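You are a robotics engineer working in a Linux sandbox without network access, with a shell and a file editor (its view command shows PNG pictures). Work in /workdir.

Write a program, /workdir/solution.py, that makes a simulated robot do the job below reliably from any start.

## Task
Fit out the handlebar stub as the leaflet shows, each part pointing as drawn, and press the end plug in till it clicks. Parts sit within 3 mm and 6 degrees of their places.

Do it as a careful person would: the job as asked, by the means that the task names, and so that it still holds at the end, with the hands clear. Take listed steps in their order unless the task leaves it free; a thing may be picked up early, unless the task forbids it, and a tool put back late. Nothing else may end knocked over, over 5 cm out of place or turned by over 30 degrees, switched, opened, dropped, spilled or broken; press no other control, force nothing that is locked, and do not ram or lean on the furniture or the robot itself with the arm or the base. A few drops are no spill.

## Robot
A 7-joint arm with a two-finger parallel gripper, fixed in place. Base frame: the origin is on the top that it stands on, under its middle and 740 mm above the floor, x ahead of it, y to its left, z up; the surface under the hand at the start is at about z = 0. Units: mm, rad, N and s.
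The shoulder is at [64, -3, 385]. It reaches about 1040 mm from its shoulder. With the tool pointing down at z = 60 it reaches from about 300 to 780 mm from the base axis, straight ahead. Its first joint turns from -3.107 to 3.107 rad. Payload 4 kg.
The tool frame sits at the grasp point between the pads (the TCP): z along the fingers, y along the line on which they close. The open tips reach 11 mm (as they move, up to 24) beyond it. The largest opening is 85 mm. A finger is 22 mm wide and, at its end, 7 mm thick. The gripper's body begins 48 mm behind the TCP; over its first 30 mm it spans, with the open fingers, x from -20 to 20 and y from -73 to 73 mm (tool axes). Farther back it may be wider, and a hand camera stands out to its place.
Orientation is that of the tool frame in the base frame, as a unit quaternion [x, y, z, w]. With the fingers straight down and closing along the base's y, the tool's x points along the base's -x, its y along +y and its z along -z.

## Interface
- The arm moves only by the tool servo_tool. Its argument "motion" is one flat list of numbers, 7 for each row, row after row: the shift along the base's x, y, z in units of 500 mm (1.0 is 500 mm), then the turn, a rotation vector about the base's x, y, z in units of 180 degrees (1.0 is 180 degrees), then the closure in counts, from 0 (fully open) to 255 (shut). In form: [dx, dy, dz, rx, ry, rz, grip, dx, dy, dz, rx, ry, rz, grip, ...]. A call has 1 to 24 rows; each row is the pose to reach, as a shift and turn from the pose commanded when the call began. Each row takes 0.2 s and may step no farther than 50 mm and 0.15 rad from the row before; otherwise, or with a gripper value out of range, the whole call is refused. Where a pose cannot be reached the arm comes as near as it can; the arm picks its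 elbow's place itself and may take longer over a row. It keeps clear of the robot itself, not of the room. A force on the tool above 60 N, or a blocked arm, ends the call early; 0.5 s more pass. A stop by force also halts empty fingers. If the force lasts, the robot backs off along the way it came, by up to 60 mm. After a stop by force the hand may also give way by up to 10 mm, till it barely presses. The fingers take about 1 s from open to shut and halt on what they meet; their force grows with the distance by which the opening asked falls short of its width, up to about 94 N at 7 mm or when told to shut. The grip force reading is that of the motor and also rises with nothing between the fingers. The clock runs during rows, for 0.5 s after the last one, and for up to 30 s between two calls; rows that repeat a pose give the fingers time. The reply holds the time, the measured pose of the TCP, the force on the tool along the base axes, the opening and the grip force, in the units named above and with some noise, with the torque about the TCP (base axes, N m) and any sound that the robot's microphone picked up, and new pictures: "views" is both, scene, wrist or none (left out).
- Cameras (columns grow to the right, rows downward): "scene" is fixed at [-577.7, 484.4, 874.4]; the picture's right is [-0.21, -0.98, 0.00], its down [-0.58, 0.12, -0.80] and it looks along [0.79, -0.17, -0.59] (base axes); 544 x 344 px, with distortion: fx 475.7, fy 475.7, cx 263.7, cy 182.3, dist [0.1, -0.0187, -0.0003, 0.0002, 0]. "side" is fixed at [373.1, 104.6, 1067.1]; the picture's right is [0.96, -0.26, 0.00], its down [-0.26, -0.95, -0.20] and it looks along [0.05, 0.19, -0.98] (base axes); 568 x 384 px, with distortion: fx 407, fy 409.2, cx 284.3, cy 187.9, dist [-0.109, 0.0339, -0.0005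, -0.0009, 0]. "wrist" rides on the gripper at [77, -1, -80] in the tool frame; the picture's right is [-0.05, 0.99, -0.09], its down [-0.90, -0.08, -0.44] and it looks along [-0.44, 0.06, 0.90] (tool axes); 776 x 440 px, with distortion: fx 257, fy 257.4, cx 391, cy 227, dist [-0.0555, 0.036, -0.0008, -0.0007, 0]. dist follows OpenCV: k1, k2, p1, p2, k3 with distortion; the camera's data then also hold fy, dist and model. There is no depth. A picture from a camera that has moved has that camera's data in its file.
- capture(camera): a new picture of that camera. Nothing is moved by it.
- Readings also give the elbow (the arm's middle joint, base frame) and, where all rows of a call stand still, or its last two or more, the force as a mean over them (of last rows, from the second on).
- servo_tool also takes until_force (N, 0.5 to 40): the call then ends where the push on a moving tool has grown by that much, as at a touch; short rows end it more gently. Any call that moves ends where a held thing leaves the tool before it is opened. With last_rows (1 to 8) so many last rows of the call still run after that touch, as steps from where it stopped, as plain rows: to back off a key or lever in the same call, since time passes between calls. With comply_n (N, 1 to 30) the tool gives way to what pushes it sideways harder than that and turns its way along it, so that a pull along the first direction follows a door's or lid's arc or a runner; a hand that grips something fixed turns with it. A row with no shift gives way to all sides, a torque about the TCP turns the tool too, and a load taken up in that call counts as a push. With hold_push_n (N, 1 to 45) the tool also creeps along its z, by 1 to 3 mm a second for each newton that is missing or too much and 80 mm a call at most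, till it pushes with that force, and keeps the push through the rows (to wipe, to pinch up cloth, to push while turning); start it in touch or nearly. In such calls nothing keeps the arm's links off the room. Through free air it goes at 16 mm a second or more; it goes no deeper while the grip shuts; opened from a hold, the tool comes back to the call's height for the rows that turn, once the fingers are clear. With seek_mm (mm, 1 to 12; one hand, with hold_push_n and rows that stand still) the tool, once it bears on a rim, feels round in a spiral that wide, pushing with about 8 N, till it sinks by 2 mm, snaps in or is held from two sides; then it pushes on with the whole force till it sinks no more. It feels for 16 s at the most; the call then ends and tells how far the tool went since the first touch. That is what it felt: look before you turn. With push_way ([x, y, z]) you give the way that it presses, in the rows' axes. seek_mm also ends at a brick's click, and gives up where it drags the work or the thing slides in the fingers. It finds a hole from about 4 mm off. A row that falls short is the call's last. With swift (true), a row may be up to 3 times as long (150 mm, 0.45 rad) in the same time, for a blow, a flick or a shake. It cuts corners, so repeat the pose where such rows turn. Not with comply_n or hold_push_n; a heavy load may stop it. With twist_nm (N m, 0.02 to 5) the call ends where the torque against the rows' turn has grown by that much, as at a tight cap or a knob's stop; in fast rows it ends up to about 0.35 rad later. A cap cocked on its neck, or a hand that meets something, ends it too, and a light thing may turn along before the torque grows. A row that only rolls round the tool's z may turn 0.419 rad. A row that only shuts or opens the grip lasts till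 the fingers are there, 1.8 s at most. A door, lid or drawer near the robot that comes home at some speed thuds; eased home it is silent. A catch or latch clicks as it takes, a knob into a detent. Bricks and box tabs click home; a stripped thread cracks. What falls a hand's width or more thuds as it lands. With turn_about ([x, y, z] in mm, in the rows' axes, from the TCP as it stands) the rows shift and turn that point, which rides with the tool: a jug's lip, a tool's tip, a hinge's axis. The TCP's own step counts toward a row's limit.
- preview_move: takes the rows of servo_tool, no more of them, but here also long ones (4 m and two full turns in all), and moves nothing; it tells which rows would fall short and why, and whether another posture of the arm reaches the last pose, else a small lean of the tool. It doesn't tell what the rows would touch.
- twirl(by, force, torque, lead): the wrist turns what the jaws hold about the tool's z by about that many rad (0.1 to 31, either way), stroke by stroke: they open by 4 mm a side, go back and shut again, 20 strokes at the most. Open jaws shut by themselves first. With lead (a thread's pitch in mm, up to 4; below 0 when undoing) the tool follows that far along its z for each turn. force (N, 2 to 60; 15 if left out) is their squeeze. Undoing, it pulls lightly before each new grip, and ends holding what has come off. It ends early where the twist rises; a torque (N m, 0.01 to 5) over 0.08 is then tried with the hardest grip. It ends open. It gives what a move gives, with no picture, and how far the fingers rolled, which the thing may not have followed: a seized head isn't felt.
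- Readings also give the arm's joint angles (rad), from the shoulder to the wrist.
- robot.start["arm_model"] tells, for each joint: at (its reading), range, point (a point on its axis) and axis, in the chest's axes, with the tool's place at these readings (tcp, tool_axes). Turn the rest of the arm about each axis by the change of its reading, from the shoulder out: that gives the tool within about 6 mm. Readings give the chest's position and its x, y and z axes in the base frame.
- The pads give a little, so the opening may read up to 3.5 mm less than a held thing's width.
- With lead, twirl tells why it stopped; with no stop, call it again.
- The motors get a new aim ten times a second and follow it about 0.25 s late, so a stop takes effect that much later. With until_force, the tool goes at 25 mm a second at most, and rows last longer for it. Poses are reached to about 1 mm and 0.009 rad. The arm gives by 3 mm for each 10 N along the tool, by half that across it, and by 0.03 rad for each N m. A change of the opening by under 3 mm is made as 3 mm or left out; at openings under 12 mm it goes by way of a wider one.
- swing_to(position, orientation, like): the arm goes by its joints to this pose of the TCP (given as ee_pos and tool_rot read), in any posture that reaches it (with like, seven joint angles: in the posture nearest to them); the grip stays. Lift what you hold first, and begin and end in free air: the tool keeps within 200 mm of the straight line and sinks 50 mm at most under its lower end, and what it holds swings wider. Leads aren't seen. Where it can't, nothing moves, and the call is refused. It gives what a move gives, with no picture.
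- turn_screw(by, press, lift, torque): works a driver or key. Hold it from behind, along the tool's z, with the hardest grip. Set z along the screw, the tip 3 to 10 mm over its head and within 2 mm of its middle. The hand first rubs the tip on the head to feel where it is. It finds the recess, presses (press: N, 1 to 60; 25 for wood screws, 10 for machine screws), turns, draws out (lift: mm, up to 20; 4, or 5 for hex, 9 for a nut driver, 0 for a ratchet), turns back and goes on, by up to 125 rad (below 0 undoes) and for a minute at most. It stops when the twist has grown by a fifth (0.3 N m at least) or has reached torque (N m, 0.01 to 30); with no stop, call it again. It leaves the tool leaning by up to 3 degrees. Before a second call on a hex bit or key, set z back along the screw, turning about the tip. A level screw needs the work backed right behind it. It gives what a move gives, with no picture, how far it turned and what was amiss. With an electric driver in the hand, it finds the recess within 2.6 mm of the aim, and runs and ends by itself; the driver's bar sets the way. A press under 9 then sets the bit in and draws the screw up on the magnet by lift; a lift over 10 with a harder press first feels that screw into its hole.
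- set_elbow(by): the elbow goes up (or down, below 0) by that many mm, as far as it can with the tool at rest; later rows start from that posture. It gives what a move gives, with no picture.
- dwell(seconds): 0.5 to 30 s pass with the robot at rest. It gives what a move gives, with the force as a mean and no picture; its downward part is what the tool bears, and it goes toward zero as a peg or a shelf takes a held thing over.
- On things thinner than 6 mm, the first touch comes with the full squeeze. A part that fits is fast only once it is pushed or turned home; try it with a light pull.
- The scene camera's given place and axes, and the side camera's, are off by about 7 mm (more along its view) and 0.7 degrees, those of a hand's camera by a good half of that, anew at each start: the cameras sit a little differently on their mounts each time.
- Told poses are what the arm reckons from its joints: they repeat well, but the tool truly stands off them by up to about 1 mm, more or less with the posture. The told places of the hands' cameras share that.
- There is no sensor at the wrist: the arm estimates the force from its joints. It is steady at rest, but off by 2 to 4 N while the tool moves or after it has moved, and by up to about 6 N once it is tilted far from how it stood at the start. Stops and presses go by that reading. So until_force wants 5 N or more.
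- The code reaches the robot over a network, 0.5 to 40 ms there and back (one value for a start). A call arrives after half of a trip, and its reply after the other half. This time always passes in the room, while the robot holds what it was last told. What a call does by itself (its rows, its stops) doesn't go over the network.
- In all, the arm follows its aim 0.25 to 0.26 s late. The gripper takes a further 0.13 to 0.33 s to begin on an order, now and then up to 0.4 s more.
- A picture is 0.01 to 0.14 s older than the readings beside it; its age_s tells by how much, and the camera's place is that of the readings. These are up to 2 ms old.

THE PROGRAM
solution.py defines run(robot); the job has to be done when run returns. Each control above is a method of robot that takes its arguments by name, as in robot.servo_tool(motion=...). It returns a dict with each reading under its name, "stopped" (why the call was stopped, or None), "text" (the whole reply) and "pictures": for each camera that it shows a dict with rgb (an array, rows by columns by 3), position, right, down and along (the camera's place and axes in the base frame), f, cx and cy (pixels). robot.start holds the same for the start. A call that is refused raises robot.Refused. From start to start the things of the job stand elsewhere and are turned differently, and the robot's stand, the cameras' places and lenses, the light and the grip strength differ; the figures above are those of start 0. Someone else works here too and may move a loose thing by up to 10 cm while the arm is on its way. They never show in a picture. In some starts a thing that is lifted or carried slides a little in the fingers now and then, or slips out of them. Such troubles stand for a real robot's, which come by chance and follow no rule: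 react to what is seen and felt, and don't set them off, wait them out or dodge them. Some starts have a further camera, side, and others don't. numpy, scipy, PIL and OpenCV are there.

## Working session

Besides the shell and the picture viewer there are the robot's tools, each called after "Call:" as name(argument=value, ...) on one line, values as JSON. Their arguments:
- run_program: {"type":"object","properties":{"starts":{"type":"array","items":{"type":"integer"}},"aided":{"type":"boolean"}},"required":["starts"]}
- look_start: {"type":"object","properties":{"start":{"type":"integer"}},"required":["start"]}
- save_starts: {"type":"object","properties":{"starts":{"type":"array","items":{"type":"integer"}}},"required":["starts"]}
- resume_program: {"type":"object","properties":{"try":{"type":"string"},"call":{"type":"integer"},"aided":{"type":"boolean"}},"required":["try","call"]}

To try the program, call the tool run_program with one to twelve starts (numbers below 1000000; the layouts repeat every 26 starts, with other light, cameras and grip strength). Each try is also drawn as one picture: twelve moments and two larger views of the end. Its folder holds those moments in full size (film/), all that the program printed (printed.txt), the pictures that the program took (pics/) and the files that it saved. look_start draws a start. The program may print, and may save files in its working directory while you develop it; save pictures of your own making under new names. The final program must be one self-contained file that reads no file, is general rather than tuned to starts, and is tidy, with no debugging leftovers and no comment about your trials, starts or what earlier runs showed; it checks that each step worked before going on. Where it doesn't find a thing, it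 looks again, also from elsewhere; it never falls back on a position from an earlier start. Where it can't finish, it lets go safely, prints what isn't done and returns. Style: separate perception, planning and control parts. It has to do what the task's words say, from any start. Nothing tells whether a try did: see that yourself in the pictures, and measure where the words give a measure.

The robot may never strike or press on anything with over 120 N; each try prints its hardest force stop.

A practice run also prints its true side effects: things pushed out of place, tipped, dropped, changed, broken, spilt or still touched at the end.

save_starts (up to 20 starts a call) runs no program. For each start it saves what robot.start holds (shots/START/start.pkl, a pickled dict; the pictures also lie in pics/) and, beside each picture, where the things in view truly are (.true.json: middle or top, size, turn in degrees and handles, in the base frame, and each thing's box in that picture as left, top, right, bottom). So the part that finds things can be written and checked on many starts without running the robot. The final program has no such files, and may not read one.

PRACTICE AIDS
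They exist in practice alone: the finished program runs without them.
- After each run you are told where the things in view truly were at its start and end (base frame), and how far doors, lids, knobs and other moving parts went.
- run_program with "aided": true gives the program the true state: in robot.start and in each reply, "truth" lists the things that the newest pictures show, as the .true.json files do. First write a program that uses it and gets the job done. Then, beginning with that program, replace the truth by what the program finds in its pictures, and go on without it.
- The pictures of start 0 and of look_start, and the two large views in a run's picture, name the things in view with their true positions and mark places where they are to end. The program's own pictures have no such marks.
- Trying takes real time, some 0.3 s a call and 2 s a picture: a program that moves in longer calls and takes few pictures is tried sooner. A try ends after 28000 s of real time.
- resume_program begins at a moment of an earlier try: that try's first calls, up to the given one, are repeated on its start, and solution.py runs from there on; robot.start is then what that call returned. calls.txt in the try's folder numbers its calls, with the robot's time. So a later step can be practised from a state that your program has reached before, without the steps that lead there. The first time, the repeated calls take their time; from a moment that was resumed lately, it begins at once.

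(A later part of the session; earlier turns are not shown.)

Call:
run_program(starts=[0,1,3,4,5,7,9,12,13,17,25,36])

```text
start 0: the program ran to its end; ended at 35 s after 18 calls; force stops 0; side effects: none; picture: runs/008_start0/film.png
truly, at the start (base frame, mm): gear shifter middle [436.0, 219.0, 7.0], turned 64.0 degrees; brake lever middle [479.0, 441.0, 50.0], turned -68.0 degrees; brass bell middle [288.0, 412.0, 19.0], turned -139.0 degrees; lock ring middle [657.0, 321.0, 5.0], turned -64.0 degrees; rubber grip middle [143.0, 333.0, 45.0], turned 31.0 degrees; lock ring middle [538.0, 163.0, 5.0], turned 38.0 degrees; blue bar end middle [617.0, 238.0, 11.0], turned 12.0 degrees; end plug middle [382.0, 394.0, 11.0], turned -112.0 degrees; brass thumb nut middle [83.0, 282.0, 110.0], turned 6.0 degrees; clamping flange middle [83.0, 282.0, 97.0], turned 6.0 degrees; felt wheel middle [83.0, 282.0, 83.0], turned 6.0 degrees; worn wheel middle [83.0, 282.0, 65.0], turned 6.0 degrees; arbor shaft middle [83.0, 282.0, 62.0], turned 6.0 degrees
truly, at the end (base frame, mm): gear shifter middle [436.0, 219.0, 7.0], turned 64.0 degrees; brake lever middle [479.0, 441.0, 50.0], turned -68.0 degrees; brass bell middle [288.0, 412.0, 19.0], turned -139.0 degrees; lock ring middle [657.0, 321.0, 5.0], turned -64.0 degrees; rubber grip middle [143.0, 333.0, 45.0], turned 31.0 degrees; lock ring middle [538.0, 163.0, 5.0], turned 38.0 degrees; blue bar end middle [617.0, 238.0, 11.0], turned 12.0 degrees; end plug middle [382.0, 394.0, 11.0], turned -112.0 degrees; brass thumb nut middle [83.0, 282.0, 110.0], turned 6.0 degrees; clamping flange middle [83.0, 282.0, 97.0], turned 6.0 degrees; felt wheel middle [83.0, 282.0, 83.0], turned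 6.0 degrees; worn wheel middle [83.0, 282.0, 65.0], turned 6.0 degrees; handlebar leaflet middle [461.0, 635.0, 136.0], turned 5.0 degrees

start 1: the program ran to its end; ended at 36 s after 18 calls; force stops 0; side effects: none; picture: runs/008_start1/film.png
truly, at the start (base frame, mm): gear shifter middle [663.0, 272.0, 1.0], turned -134.0 degrees; brake lever middle [784.0, 69.0, 48.0], turned 149.0 degrees; brass bell middle [806.0, 301.0, 14.0], turned -118.0 degrees; lock ring middle [891.0, 297.0, -1.0], turned 90.0 degrees; rubber grip middle [366.0, 122.0, 43.0], turned -175.0 degrees; lock ring middle [453.0, 122.0, -1.0], turned 29.0 degrees; blue bar end middle [636.0, 105.0, 6.0], turned 135.0 degrees; end plug middle [591.0, 349.0, 5.0], turned -20.0 degrees; brass thumb nut middle [256.0, 223.0, 107.0], turned 1.0 degrees; clamping flange middle [256.0, 223.0, 93.0], turned 1.0 degrees; felt wheel middle [256.0, 223.0, 80.0], turned 1.0 degrees; worn wheel middle [256.0, 223.0, 61.0], turned 1.0 degrees; arbor shaft middle [256.0, 223.0, 58.0], turned 1.0 degrees
truly, at the end (base frame, mm): gear shifter middle [663.0, 272.0, 1.0], turned -134.0 degrees; brake lever middle [784.0, 69.0, 48.0], turned 149.0 degrees; brass bell middle [806.0, 301.0, 14.0], turned -118.0 degrees; lock ring middle [891.0, 297.0, -1.0], turned 90.0 degrees; rubber grip middle [366.0, 122.0, 43.0], turned -175.0 degrees; lock ring middle [453.0, 122.0, -1.0], turned 29.0 degrees; blue bar end middle [636.0, 105.0, 6.0], turned 135.0 degrees; end plug middle [591.0, 349.0, 5.0], turned -20.0 degrees; brass thumb nut middle [256.0, 223.0, 107.0], turned 1.0 degrees; clamping flange middle [256.0, 223.0, 93.0], turned 1.0 degrees; felt wheel middle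 [256.0, 223.0, 80.0], turned 1.0 degrees; worn wheel middle [256.0, 223.0, 61.0], turned 1.0 degrees; arbor shaft middle [256.0, 223.0, 58.0], turned 1.0 degrees; handlebar leaflet middle [655.0, 546.0, 118.0], turned 1.0 degrees

start 3: the program ran to its end; ended at 36 s after 18 calls; force stops 0; side effects: none; picture: runs/008_start3/film.png
truly, at the start (base frame, mm): gear shifter middle [773.0, 359.0, 2.0], turned -46.0 degrees; brake lever middle [416.0, 370.0, 47.0], turned -61.0 degrees; brass bell middle [583.0, 286.0, 14.0], turned 109.0 degrees; lock ring middle [408.0, 149.0, 0.0], turned -72.0 degrees; rubber grip middle [323.0, 273.0, 42.0], turned -124.0 degrees; lock ring middle [545.0, 207.0, 0.0], turned 40.0 degrees; blue bar end middle [626.0, 53.0, 6.0], turned 157.0 degrees; end plug middle [495.0, 359.0, 6.0], turned 36.0 degrees
truly, at the end (base frame, mm): gear shifter middle [773.0, 359.0, 2.0], turned -46.0 degrees; brake lever middle [416.0, 370.0, 47.0], turned -61.0 degrees; brass bell middle [583.0, 286.0, 14.0], turned 109.0 degrees; lock ring middle [408.0, 149.0, 0.0], turned -72.0 degrees; rubber grip middle [323.0, 273.0, 42.0], turned -124.0 degrees; lock ring middle [545.0, 207.0, 0.0], turned 40.0 degrees; blue bar end middle [626.0, 53.0, 6.0], turned 157.0 degrees; end plug middle [495.0, 359.0, 6.0], turned 36.0 degrees; brass thumb nut middle [164.0, 243.0, 105.0], turned 2.0 degrees; clamping flange middle [164.0, 243.0, 92.0], turned 2.0 degrees; felt wheel middle [164.0, 243.0, 79.0], turned 2.0 degrees; worn wheel middle [164.0, 243.0, 61.0], turned 2.0 degrees; arbor shaft middle [164.0, 243.0, 58.0], turned 2.0 degrees; handlebar leaflet middle [570.0, 555.0, 127.0], turned 4.0 degrees

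start 4: the program ran to its end; ended at 36 s after 18 calls; force stops 0; side effects: none; picture: runs/008_start4/film.png
truly, at the start (base frame, mm): gear shifter middle [551.0, 324.0, 5.0], turned -109.0 degrees; brake lever middle [385.0, 304.0, 51.0], turned 75.0 degrees; brass bell middle [603.0, 76.0, 18.0], turned -151.0 degrees; lock ring middle [300.0, 197.0, 3.0], turned -68.0 degrees; rubber grip middle [667.0, 415.0, 46.0], turned -143.0 degrees; lock ring middle [670.0, 258.0, 3.0], turned 176.0 degrees; blue bar end middle [478.0, 155.0, 10.0], turned -24.0 degrees; end plug middle [326.0, 260.0, 10.0], turned -102.0 degrees
truly, at the end (base frame, mm): gear shifter middle [551.0, 324.0, 5.0], turned -109.0 degrees; brake lever middle [385.0, 304.0, 51.0], turned 75.0 degrees; brass bell middle [603.0, 76.0, 18.0], turned -151.0 degrees; lock ring middle [300.0, 197.0, 3.0], turned -68.0 degrees; rubber grip middle [667.0, 415.0, 46.0], turned -143.0 degrees; lock ring middle [670.0, 258.0, 3.0], turned 176.0 degrees; blue bar end middle [478.0, 155.0, 10.0], turned -24.0 degrees; end plug middle [326.0, 260.0, 10.0], turned -102.0 degrees; brass thumb nut middle [170.0, 249.0, 116.0], turned 4.0 degrees; clamping flange middle [170.0, 249.0, 102.0], turned 4.0 degrees; felt wheel middle [170.0, 249.0, 87.0], turned 4.0 degrees; worn wheel middle [170.0, 249.0, 68.0], turned 4.0 degrees; arbor shaft middle [170.0, 249.0, 65.0], turned 4.0 degrees; handlebar leaflet middle [574.0, 596.0, 122.0], turned 3.0 degrees

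start 5: the program ran to its end; ended at 36 s after 18 calls; force stops 0; side effects: none; picture: runs/008_start5/film.png
truly, at the start (base frame, mm): gear shifter middle [704.0, 291.0, 2.0], turned 104.0 degrees; brake lever middle [350.0, 326.0, 49.0], turned -14.0 degrees; brass bell middle [618.0, 208.0, 15.0], turned 166.0 degrees; lock ring middle [486.0, 313.0, 0.0], turned -165.0 degrees; rubber grip middle [175.0, 218.0, 44.0], turned -99.0 degrees; lock ring middle [566.0, 267.0, 0.0], turned 56.0 degrees; blue bar end middle [326.0, 68.0, 7.0], turned 14.0 degrees; end plug middle [509.0, 363.0, 7.0], turned -23.0 degrees; brass thumb nut middle [55.0, 263.0, 100.0], turned -2.0 degrees; clamping flange middle [55.0, 263.0, 88.0], turned -2.0 degrees; felt wheel middle [55.0, 263.0, 75.0], turned -2.0 degrees
truly, at the end (base frame, mm): gear shifter middle [704.0, 291.0, 2.0], turned 104.0 degrees; brake lever middle [350.0, 326.0, 49.0], turned -14.0 degrees; brass bell middle [618.0, 208.0, 15.0], turned 166.0 degrees; lock ring middle [486.0, 313.0, 0.0], turned -165.0 degrees; rubber grip middle [175.0, 218.0, 44.0], turned -99.0 degrees; lock ring middle [566.0, 267.0, 0.0], turned 56.0 degrees; blue bar end middle [326.0, 68.0, 7.0], turned 14.0 degrees; end plug middle [509.0, 363.0, 7.0], turned -23.0 degrees; brass thumb nut middle [55.0, 263.0, 100.0], turned -2.0 degrees; clamping flange middle [55.0, 263.0, 88.0], turned -2.0 degrees; felt wheel middle [55.0, 263.0, 75.0], turned -2.0 degrees; worn wheel middle [55.0, 263.0, 58.0], turned -2.0 degrees; handlebar leaflet middle [488.0, 564.0, 133.0], turned -2.0 degrees

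start 7: the program ran to its end; ended at 37 s after 18 calls; force stops 0; side effects: none; picture: runs/008_start7/film.png
truly, at the start (base frame, mm): gear shifter middle [101.0, -415.0, 2.0], turned 57.0 degrees; brake lever middle [398.0, -314.0, 49.0], turned -99.0 degrees; brass bell middle [120.0, -337.0, 15.0], turned -96.0 degrees; lock ring middle [367.0, -481.0, 0.0], turned 93.0 degrees; rubber grip middle [167.0, -220.0, 44.0], turned 162.0 degrees; lock ring middle [93.0, -519.0, 0.0], turned -139.0 degrees; blue bar end middle [375.0, -93.0, 7.0], turned 77.0 degrees; end plug middle [333.0, -299.0, 7.0], turned -70.0 degrees
truly, at the end (base frame, mm): gear shifter middle [101.0, -415.0, 2.0], turned 57.0 degrees; brake lever middle [398.0, -314.0, 49.0], turned -99.0 degrees; brass bell middle [120.0, -337.0, 15.0], turned -96.0 degrees; lock ring middle [367.0, -481.0, 0.0], turned 93.0 degrees; rubber grip middle [167.0, -220.0, 44.0], turned 162.0 degrees; lock ring middle [93.0, -519.0, 0.0], turned -139.0 degrees; blue bar end middle [375.0, -93.0, 7.0], turned 77.0 degrees; end plug middle [333.0, -299.0, 7.0], turned -70.0 degrees; brass thumb nut middle [231.0, -4.0, 99.0], turned -83.0 degrees; clamping flange middle [231.0, -4.0, 87.0], turned -83.0 degrees; felt wheel middle [231.0, -4.0, 74.0], turned -83.0 degrees; worn wheel middle [231.0, -4.0, 57.0], turned -83.0 degrees; arbor shaft middle [231.0, -4.0, 54.0], turned -83.0 degrees; handlebar leaflet middle [599.0, -382.0, 122.0], turned -83.0 degrees

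start 9: the program ran to its end; ended at 39 s after 18 calls; force stops 0; side effects: none; picture: runs/008_start9/film.png
truly, at the start (base frame, mm): gear shifter middle [670.0, 9.0, -2.0], turned -61.0 degrees; brake lever middle [633.0, 224.0, 40.0], turned 163.0 degrees; brass bell middle [593.0, 85.0, 10.0], turned 94.0 degrees; lock ring middle [805.0, 149.0, -4.0], turned 159.0 degrees; rubber grip middle [436.0, 208.0, 36.0], turned 177.0 degrees; lock ring middle [375.0, 252.0, -4.0], turned -128.0 degrees; blue bar end middle [497.0, 290.0, 3.0], turned 49.0 degrees; end plug middle [377.0, 116.0, 2.0], turned -33.0 degrees
truly, at the end (base frame, mm): gear shifter middle [670.0, 9.0, -2.0], turned -61.0 degrees; brake lever middle [633.0, 224.0, 40.0], turned 163.0 degrees; brass bell middle [593.0, 85.0, 10.0], turned 94.0 degrees; lock ring middle [805.0, 149.0, -4.0], turned 159.0 degrees; rubber grip middle [436.0, 208.0, 36.0], turned 177.0 degrees; lock ring middle [375.0, 252.0, -4.0], turned -128.0 degrees; blue bar end middle [497.0, 290.0, 3.0], turned 49.0 degrees; end plug middle [377.0, 116.0, 2.0], turned -33.0 degrees; brass thumb nut middle [202.0, 177.0, 100.0], turned -1.0 degrees; clamping flange middle [202.0, 177.0, 87.0], turned -1.0 degrees; felt wheel middle [202.0, 177.0, 74.0], turned -1.0 degrees; worn wheel middle [202.0, 177.0, 56.0], turned -1.0 degrees; arbor shaft middle [202.0, 177.0, 53.0], turned -1.0 degrees; handlebar leaflet middle [642.0, 495.0, 124.0], turned -3.0 degrees; new wheel middle [111.0, 179.0, 0.0], turned 0.0 degrees

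start 12: the program ran to its end; ended at 39 s after 18 calls; force stops 0; side effects: none; picture: runs/008_start12/film.png
truly, at the start (base frame, mm): gear shifter middle [615.0, 605.0, 1.0], turned 19.0 degrees; brake lever middle [449.0, 388.0, 50.0], turned -21.0 degrees; brass bell middle [572.0, 503.0, 15.0], turned -42.0 degrees; lock ring middle [506.0, 677.0, -1.0], turned -19.0 degrees; rubber grip middle [260.0, 515.0, 45.0], turned 11.0 degrees; lock ring middle [360.0, 597.0, -1.0], turned -178.0 degrees; blue bar end middle [288.0, 331.0, 6.0], turned -41.0 degrees; end plug middle [563.0, 371.0, 6.0], turned 165.0 degrees; arbor leaflet middle [-100.0, 443.0, 136.0], turned 43.0 degrees; brass thumb nut middle [204.0, 289.0, 113.0], turned 43.0 degrees; clamping flange middle [204.0, 289.0, 99.0], turned 43.0 degrees; felt wheel middle [204.0, 289.0, 85.0], turned 43.0 degrees; worn wheel middle [204.0, 289.0, 65.0], turned 43.0 degrees
truly, at the end (base frame, mm): gear shifter middle [615.0, 605.0, 1.0], turned 19.0 degrees; brake lever middle [449.0, 388.0, 50.0], turned -21.0 degrees; brass bell middle [572.0, 503.0, 15.0], turned -42.0 degrees; lock ring middle [506.0, 677.0, -1.0], turned -19.0 degrees; rubber grip middle [260.0, 515.0, 45.0], turned 11.0 degrees; lock ring middle [360.0, 597.0, -1.0], turned -178.0 degrees; blue bar end middle [288.0, 331.0, 6.0], turned -41.0 degrees; end plug middle [563.0, 371.0, 6.0], turned 165.0 degrees; brass thumb nut middle [204.0, 289.0, 113.0], turned 43.0 degrees; clamping flange middle [204.0, 289.0, 99.0], turned 43.0 degrees; felt wheel middle [204.0, 289.0, 85.0], turned 43.0 degrees; worn wheel middle [204.0, 289.0, 65.0], turned 43.0 degrees; arbor shaft middle [204.0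, 289.0, 62.0], turned 43.0 degrees; handlebar leaflet middle [297.0, 808.0, 136.0], turned 43.0 degrees

start 13: the program ran to its end; ended at 37 s after 18 calls; force stops 0; side effects: none; picture: runs/008_start13/film.png
truly, at the start (base frame, mm): gear shifter middle [132.0, 612.0, 4.0], turned 49.0 degrees; brake lever middle [229.0, 676.0, 49.0], turned -97.0 degrees; brass bell middle [394.0, 768.0, 16.0], turned -150.0 degrees; lock ring middle [295.0, 631.0, 2.0], turned -68.0 degrees; rubber grip middle [32.0, 465.0, 45.0], turned 85.0 degrees; lock ring middle [469.0, 638.0, 2.0], turned -146.0 degrees; blue bar end middle [262.0, 419.0, 8.0], turned -42.0 degrees; end plug middle [219.0, 385.0, 8.0], turned 141.0 degrees; brass thumb nut middle [1.0, 348.0, 105.0], turned 44.0 degrees; clamping flange middle [1.0, 348.0, 92.0], turned 44.0 degrees; felt wheel middle [1.0, 348.0, 79.0], turned 44.0 degrees; worn wheel middle [1.0, 348.0, 61.0], turned 44.0 degrees; arbor shaft middle [1.0, 348.0, 58.0], turned 44.0 degrees
truly, at the end (base frame, mm): gear shifter middle [132.0, 612.0, 4.0], turned 49.0 degrees; brake lever middle [229.0, 676.0, 49.0], turned -97.0 degrees; brass bell middle [394.0, 768.0, 16.0], turned -150.0 degrees; lock ring middle [295.0, 631.0, 2.0], turned -68.0 degrees; rubber grip middle [32.0, 465.0, 45.0], turned 85.0 degrees; lock ring middle [469.0, 638.0, 2.0], turned -146.0 degrees; blue bar end middle [262.0, 419.0, 8.0], turned -42.0 degrees; end plug middle [219.0, 385.0, 8.0], turned 141.0 degrees; brass thumb nut middle [1.0, 348.0, 105.0], turned 44.0 degrees; clamping flange middle [1.0, 348.0, 92.0], turned 44.0 degrees; felt wheel middle [1.0, 348.0, 79.0], turned 44.0 degrees; worn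 wheel middle [1.0, 348.0, 61.0], turned 44.0 degrees; arbor shaft middle [1.0, 348.0, 58.0], turned 44.0 degrees; handlebar leaflet middle [79.0, 869.0, 129.0], turned 44.0 degrees

start 17: the program ran to its end; ended at 35 s after 18 calls; force stops 0; side effects: none; picture: runs/008_start17/film.png
truly, at the start (base frame, mm): gear shifter middle [781.0, 123.0, 0.0], turned -54.0 degrees; brake lever middle [501.0, 192.0, 42.0], turned -33.0 degrees; brass bell middle [544.0, 108.0, 12.0], turned -87.0 degrees; lock ring middle [468.0, 357.0, -2.0], turned 19.0 degrees; rubber grip middle [388.0, 355.0, 37.0], turned -163.0 degrees; lock ring middle [597.0, 303.0, -2.0], turned 158.0 degrees; blue bar end middle [629.0, 221.0, 4.0], turned 50.0 degrees; end plug middle [431.0, 249.0, 4.0], turned -5.0 degrees; brass thumb nut middle [229.0, 257.0, 110.0], turned -2.0 degrees; clamping flange middle [229.0, 257.0, 96.0], turned -2.0 degrees; felt wheel middle [229.0, 257.0, 82.0], turned -2.0 degrees; worn wheel middle [229.0, 257.0, 63.0], turned -2.0 degrees; arbor shaft middle [229.0, 257.0, 60.0], turned -2.0 degrees; arbor leaflet middle [121.0, 581.0, 137.0], turned -2.0 degrees
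truly, at the end (base frame, mm): gear shifter middle [781.0, 123.0, 0.0], turned -54.0 degrees; brake lever middle [501.0, 192.0, 42.0], turned -33.0 degrees; brass bell middle [544.0, 108.0, 12.0], turned -87.0 degrees; lock ring middle [468.0, 357.0, -2.0], turned 19.0 degrees; rubber grip middle [388.0, 355.0, 37.0], turned -163.0 degrees; lock ring middle [597.0, 303.0, -2.0], turned 158.0 degrees; blue bar end middle [629.0, 221.0, 4.0], turned 50.0 degrees; end plug middle [431.0, 249.0, 4.0], turned -5.0 degrees; brass thumb nut middle [229.0, 257.0, 110.0], turned -2.0 degrees; clamping flange middle [229.0, 257.0, 96.0], turned -2.0 degrees; felt wheel middle [229.0, 257.0, 82.0], turned -2.0 degrees; worn wheel middle [229.0, 257.0, 63.0], turned -2.0 degrees; arbor shaft middle [229.0, 257.0, 60.0], turned -2.0 degrees; handlebar leaflet middle [689.0, 536.0, 137.0], turned -4.0 degrees

start 25: the program ran to its end; ended at 38 s after 18 calls; force stops 0; side effects: none; picture: runs/008_start25/film.png
truly, at the start (base frame, mm): gear shifter middle [558.0, 367.0, 6.0], turned -151.0 degrees; brake lever middle [202.0, 390.0, 50.0], turned 147.0 degrees; brass bell middle [549.0, 245.0, 19.0], turned 57.0 degrees; lock ring middle [369.0, 387.0, 4.0], turned 76.0 degrees; rubber grip middle [316.0, 166.0, 46.0], turned 84.0 degrees; lock ring middle [414.0, 291.0, 4.0], turned -122.0 degrees; blue bar end middle [510.0, 128.0, 11.0], turned -3.0 degrees; end plug middle [269.0, 435.0, 11.0], turned -35.0 degrees
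truly, at the end (base frame, mm): gear shifter middle [558.0, 367.0, 6.0], turned -151.0 degrees; brake lever middle [202.0, 390.0, 50.0], turned 147.0 degrees; brass bell middle [549.0, 245.0, 19.0], turned 57.0 degrees; lock ring middle [369.0, 387.0, 4.0], turned 76.0 degrees; rubber grip middle [316.0, 166.0, 46.0], turned 84.0 degrees; lock ring middle [414.0, 291.0, 4.0], turned -122.0 degrees; blue bar end middle [510.0, 128.0, 11.0], turned -3.0 degrees; end plug middle [269.0, 435.0, 11.0], turned -35.0 degrees; brass thumb nut middle [30.0, 263.0, 113.0], turned 2.0 degrees; clamping flange middle [30.0, 263.0, 100.0], turned 2.0 degrees; felt wheel middle [30.0, 263.0, 86.0], turned 2.0 degrees; worn wheel middle [30.0, 263.0, 67.0], turned 2.0 degrees; arbor shaft middle [30.0, 263.0, 64.0], turned 2.0 degrees; handlebar leaflet middle [456.0, 605.0, 139.0], turned 2.0 degrees

start 36: the program ran to its end; ended at 38 s after 18 calls; force stops 0; side effects: none; picture: runs/008_start36/film.png
truly, at the start (base frame, mm): gear shifter middle [393.0, 158.0, 3.0], turned 2.0 degrees; brake lever middle [206.0, 405.0, 48.0], turned 97.0 degrees; brass bell middle [670.0, 459.0, 15.0], turned -60.0 degrees; lock ring middle [376.0, 457.0, 1.0], turned -9.0 degrees; rubber grip middle [318.0, 259.0, 44.0], turned -92.0 degrees; lock ring middle [491.0, 414.0, 1.0], turned -39.0 degrees; blue bar end middle [704.0, 301.0, 7.0], turned -62.0 degrees; end plug middle [331.0, 184.0, 7.0], turned 73.0 degrees
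truly, at the end (base frame, mm): gear shifter middle [393.0, 158.0, 3.0], turned 2.0 degrees; brake lever middle [206.0, 405.0, 48.0], turned 97.0 degrees; brass bell middle [670.0, 459.0, 15.0], turned -60.0 degrees; lock ring middle [376.0, 457.0, 1.0], turned -9.0 degrees; rubber grip middle [318.0, 259.0, 44.0], turned -92.0 degrees; lock ring middle [491.0, 414.0, 1.0], turned -39.0 degrees; blue bar end middle [704.0, 301.0, 7.0], turned -62.0 degrees; end plug middle [331.0, 184.0, 7.0], turned 73.0 degrees; brass thumb nut middle [116.0, 271.0, 101.0], turned 4.0 degrees; clamping flange middle [116.0, 271.0, 89.0], turned 4.0 degrees; felt wheel middle [116.0, 271.0, 76.0], turned 4.0 degrees; worn wheel middle [116.0, 271.0, 59.0], turned 4.0 degrees; arbor shaft middle [116.0, 271.0, 56.0], turned 4.0 degrees; handlebar leaflet middle [496.0, 610.0, 127.0], turned 3.0 degrees; new wheel middle [27.0, 267.0, 4.0], turned 15.0 degrees
```

```bash
cd /workdir && ls && ls src dev runs | head -80 && cat build.sh && cat src/a_geometry.py
```

```text
build.sh
dev
pics
runs
shots
solution.py
src
start0
v
dev:
cal28.pkl
dims.py
lib0.py
measure.py
sol.py
t1.py
u.py

runs:
003_start8
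004_start8
005_start28
006_start11
007_start28
008_start0
008_start1
008_start12
008_start13
008_start17
008_start25
008_start3
008_start36
008_start4
008_start5
008_start7
008_start9

src:
a_geometry.py
b_models.py
c_vision.py
d_find.py
h_plan.py
m_control.py
#!/bin/bash
cd /workdir; cat src/[a-z]_*.py > dev/sol.py
"""Fits out the handlebar stub: shifter, brake lever, bell, lock ring, grip,
lock ring, bar end and end plug, each pointing as the leaflet draws it.

Sections: geometry, models, perception, planning, control, the job.
Lengths are in mm and angles in rad, in the robot's base frame.
"""
from dataclasses import dataclass, field, replace
from functools import cached_property, lru_cache

import cv2
import numpy as np
from scipy import ndimage
from scipy.spatial import ConvexHull
from scipy.spatial.transform import Rotation

# =============================================================================
# Geometry
# =============================================================================

X, Y, Z = np.eye(3)
DEG = np.pi / 180


def unit(v):
    v = np.asarray(v, float)
    return v / np.maximum(np.linalg.norm(v, axis=-1, keepdims=True), 1e-12)


def wrap(angle):
    return (angle + np.pi) % (2 * np.pi) - np.pi


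def turn(vector):
    """Rotation matrix of a rotation vector."""
    return cv2.Rodrigues(np.asarray(vector, float))[0]


def turn_vector(matrix):
    return Rotation.from_matrix(matrix).as_rotvec()


def turn_onto(a, b):
    """The shortest rotation that takes direction a to direction b."""
    axis = np.cross(a, b)
    angle = np.arctan2(np.linalg.norm(axis), np.dot(a, b))
    if np.linalg.norm(axis) < 1e-9:
        axis = np.cross(a, X if abs(a[0]) < 0.7 else Y)
    return turn(unit(axis) * angle)


def angle_between(a, b):
    return np.arccos(np.clip(unit(a) @ unit(b), -1, 1))


def bearing(v):
    return np.arctan2(v[1], v[0])


def heading(angle):
    return np.array([np.cos(angle), np.sin(angle), 0.0])


def lattice(*axes):
    """All combinations of the given coordinates, as an array of points."""
    return np.stack(np.meshgrid(*axes, indexing="ij"), -1)


class Pose:
    """A rigid placement: rotation R and position p."""

    def __init__(self, R=None, p=(0, 0, 0)):
        self.R = np.eye(3) if R is None else np.asarray(R, float)
        self.p = np.asarray(p, float)

    def __matmul__(self, other):
        return Pose(self.R @ other.R, self.R @ other.p + self.p)

    def __call__(self, points):
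        return np.asarray(points) @ self.R.T + self.p

    def local(self, points):
        return (np.asarray(points) - self.p) @ self.R

    def inverse(self):
        return Pose(self.R.T, -self.p @ self.R)

    def shifted(self, by):
        return Pose(self.R, self.p + by)

    def turned(self, rotation, about):
        return Pose(rotation @ self.R, rotation @ (self.p - about) + about)

    def gap(self, other):
        """Shift and rotation vector that lead from this pose to the other."""
        return other.p - self.p, turn_vector(other.R @ self.R.T)

    def toward(self, other, share):
        shift, spin = self.gap(other)
        return Pose(turn(spin * share) @ self.R, self.p + shift * share)


def slab_span(start, step, low, high):
    """Range of t in which start + t * step lies between low and high."""
    step = np.where(np.abs(step) < 1e-9, 1e-9, step)
    a, b = (low - start) / step, (high - start) / step
    return np.minimum(a, b), np.maximum(a, b)


def ball_span(start, step, radius):
    """Range of t in which start + t * step lies within radius of the origin."""
    a = np.maximum((step * step).sum(-1), 1e-12)
    middle = -(start * step).sum(-1) / a
    square = middle ** 2 - ((start * start).sum(-1) - radius ** 2) / a
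    half = np.sqrt(np.maximum(square, 0))
    return middle - half, middle + half


def line_samples(a, b, pitch):
    """Points along a line, each with the line's direction."""
    a, b = np.asarray(a, float), np.asarray(b, float)
    count = max(1, round(np.linalg.norm(b - a) / pitch))
    shares = (np.arange(count)[:, None] + 0.5) / count
    return np.hstack([a + shares * (b - a), np.tile(unit(b - a), (count, 1))])


def circle_samples(radius, height, pitch):
    """Points of a circle round z, each with the circle's direction there."""
    angles = np.linspace(0, 2 * np.pi, max(8, round(2 * np.pi * radius / pitch)), False)
    c, s, zero = np.cos(angles), np.sin(angles), 0 * angles
    return np.stack([radius * c, radius * s, zero + height, -s, c, zero], 1)


def corner_distance(excess):
    """Signed distance from a solid, given the excess over each of its bounds."""
    outside = np.sqrt(sum(np.maximum(e, 0) ** 2 for e in excess))
    return outside + np.minimum(np.maximum.reduce(excess), 0)


class Solid:
    """A simple solid. The kinds below work in the solid's own frame."""

    frame = Pose()

    def distance(self, points):
        return self.own_distance(self.frame.local(points))

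    def hides(self, points, eye, swell):
        """Whether the solid, swollen by so much, lies between each point and the eye."""
        start = self.frame.local(points)
        spans = self.own_spans(start, self.frame.local(eye) - start, swell)
        return np.any([np.maximum(a, 0) < np.minimum(b, 1) for a, b in spans], 0)

    def edges(self, eye, pitch):
        """Points and directions of the edges and the outline, seen from the eye."""
        samples = np.vstack(self.own_edges(self.frame.local(eye), pitch))
        return self.frame(samples[:, :3]), samples[:, 3:] @ self.frame.R.T

    @cached_property
    def corners(self):
        """Points whose convex hull is that of the solid."""
        return self.frame(self.own_corners())


class Box(Solid):
    def __init__(self, colour, xs, ys, zs, frame=Pose()):
        bounds = np.array([xs, ys, zs], float)
        self.colour = colour
        self.half = np.abs(bounds[:, 1] - bounds[:, 0]) / 2
        self.frame = frame @ Pose(p=bounds.mean(1))

    def own_corners(self):
        return lattice(*[(-h, h) for h in self.half]).reshape(-1, 3)

    def own_distance(self, q):
        return corner_distance([np.abs(q[..., i]) - self.half[i] for i in range(3)])

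    def own_spans(self, start, step, swell):
        a, b = slab_span(start, step, -self.half - swell, self.half + swell)
        return [(a.max(-1), b.min(-1))]

    def own_edges(self, eye, pitch):
        return [self.wire_frame(pitch)]

    @lru_cache(256)
    def wire_frame(self, pitch):
        c = self.own_corners()
        return np.vstack([line_samples(c[i], c[i | bit], pitch)
                          for i in range(8) for bit in (1, 2, 4) if not i & bit])


class Rod(Solid):
    """A cylinder from a to b, hollow if it has a bore. Rims are its sharp ends."""

    def __init__(self, colour, a, b, radius, bore=0.0, rims=(0, 1)):
        along = np.subtract(b, a, dtype=float)
        self.colour, self.radius, self.bore, self.rims = colour, radius, bore, rims
        self.length = np.linalg.norm(along)
        self.frame = Pose(turn_onto(Z, unit(along)), a)

    def own_corners(self):
        return np.vstack([circle_samples(self.radius, z, self.radius * np.pi / 12)
                          for z in (0, self.length)])[:, :3]

    def own_distance(self, q):
        r = np.hypot(q[..., 0], q[..., 1])
        across = np.maximum(r - self.radius, self.bore - r) if self.bore else r - self.radius
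        return corner_distance([across, np.abs(q[..., 2] - self.length / 2) - self.length / 2])

    def own_spans(self, start, step, swell):
        a, b = slab_span(start[:, 2], step[:, 2], -swell, self.length + swell)
        c, d = ball_span(start[:, :2], step[:, :2], self.radius + swell)
        a, b = np.maximum(a, c), np.minimum(b, d)
        if not self.bore:
            return [(a, b)]
        c, d = ball_span(start[:, :2], step[:, :2], self.bore - swell)
        return [(a, np.minimum(b, c)), (np.maximum(a, d), b)]

    def own_edges(self, eye, pitch):
        found = [circle_samples(r, end * self.length, pitch)
                 for end in self.rims for r in (self.radius, self.bore) if r]
        spread = np.arccos(self.radius / max(np.hypot(eye[0], eye[1]), self.radius))
        for side in (-spread, spread):
            foot = self.radius * heading(bearing(eye) + side)
            found.append(line_samples(foot, foot + self.length * Z, pitch))
        return found


class Dome(Solid):
    """Half of a ball that caps a rod at a, stretched so that it ends at b."""

    def __init__(self, colour, a, b, radius):
        along = np.subtract(b, a, dtype=float)
        self.colour, self.radius = colour, radius
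        self.axes = np.array([radius, radius, np.linalg.norm(along)])
        self.frame = Pose(turn_onto(Z, unit(along)), a)

    def own_corners(self):
        return np.vstack([circle_samples(np.cos(a), np.sin(a), np.pi / 12)
                          for a in np.linspace(0, 1.5, 7)])[:, :3] * self.axes

    def own_distance(self, q):
        round_side = (np.linalg.norm(q / self.axes, axis=-1) - 1) * self.axes.min()
        return np.maximum(round_side, -q[..., 2])

    def own_spans(self, start, step, swell):
        a, b = slab_span(start[:, 2], step[:, 2], -swell, self.axes[2] + swell)
        c, d = ball_span(start / self.axes, step / self.axes, 1 + swell / self.radius)
        return [(np.maximum(a, c), np.minimum(b, d))]

    def own_edges(self, eye, pitch):
        eye = eye / self.axes
        near = min(1 / np.linalg.norm(eye), 0.99)
        limb = circle_samples(np.sqrt(1 - near ** 2), near, pitch / self.radius)
        limb = (limb.reshape(-1, 3) @ turn_onto(Z, unit(eye)).T * self.axes).reshape(-1, 6)
        return [limb[limb[:, 2] > 0]]


class Shape:
    """A union of solids, with the outlines of any marks printed on it."""

    def __init__(self, *solids, marks=()):
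        self.solids, self.marks = solids, marks

    def distance(self, points):
        return np.minimum.reduce([s.distance(points) for s in self.solids])

    def hides(self, points, eye, swell):
        return np.any([s.hides(points, eye, swell) for s in self.solids], 0)

    def edges(self, eye, pitch):
        """The edges that the shape itself leaves in sight of the eye."""
        found = [s.edges(eye, pitch) for s in self.solids]
        for mark in self.marks:
            found += [np.hsplit(line_samples(a, b, pitch), 2)
                      for a, b in zip(mark, mark[1:] + mark[:1])]
        points, directions = (np.vstack(column) for column in zip(*found))
        seen = ~self.hides(points, eye, -0.25)
        return points[seen], directions[seen]

    @cached_property
    def corners(self):
        return np.vstack([s.corners for s in self.solids])

    def grid(self, pitch, margin):
        low, high = self.corners.min(0) - margin, self.corners.max(0) + margin
        counts = np.ceil((high - low) / pitch).astype(int) + 1
        return lattice(*map(np.linspace, low, high, counts)).reshape(-1, 3)

    @cached_property
    def filling(self):
        """Evenly spread points inside."""
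        points = self.grid(1.5, -0.75)
        return points[self.distance(points) < 0]

    @cached_property
    def middle(self):
        return self.filling.mean(0)

    @lru_cache(256)
    def skin(self, pitch):
        """Points on the surface, about a pitch apart."""
        points = self.grid(pitch, pitch / 4)
        depth = self.distance(points)
        shell = (depth > -0.3 * pitch) & (depth < 0.7 * pitch)
        points, depth = points[shell], depth[shell]
        slope = np.stack([self.distance(points + 0.01 * e) - depth for e in (X, Y, Z)], 1)
        return points - depth[:, None] * unit(slope)


@dataclass(frozen=True, eq=False)
class Body:
    """A shape at a place and in a size."""

    shape: Shape
    pose: Pose
    scale: float = 1.0

    def at(self, pose):
        return replace(self, pose=pose)

    def point(self, own):
        return self.pose(np.asarray(own) * self.scale)

    def own(self, points):
        return self.pose.local(points) / self.scale

    def distance(self, points):
        return self.shape.distance(self.own(points)) * self.scale

    def hides(self, points, eye):
        return self.shape.hides(self.own(points), self.own(eye), 0.8)

    @property
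    def middle(self):
        return self.point(self.shape.middle)

    @property
    def corners(self):
        return self.point(self.shape.corners)

    @property
    def axis(self):
        return self.pose.R[:, 2]
```

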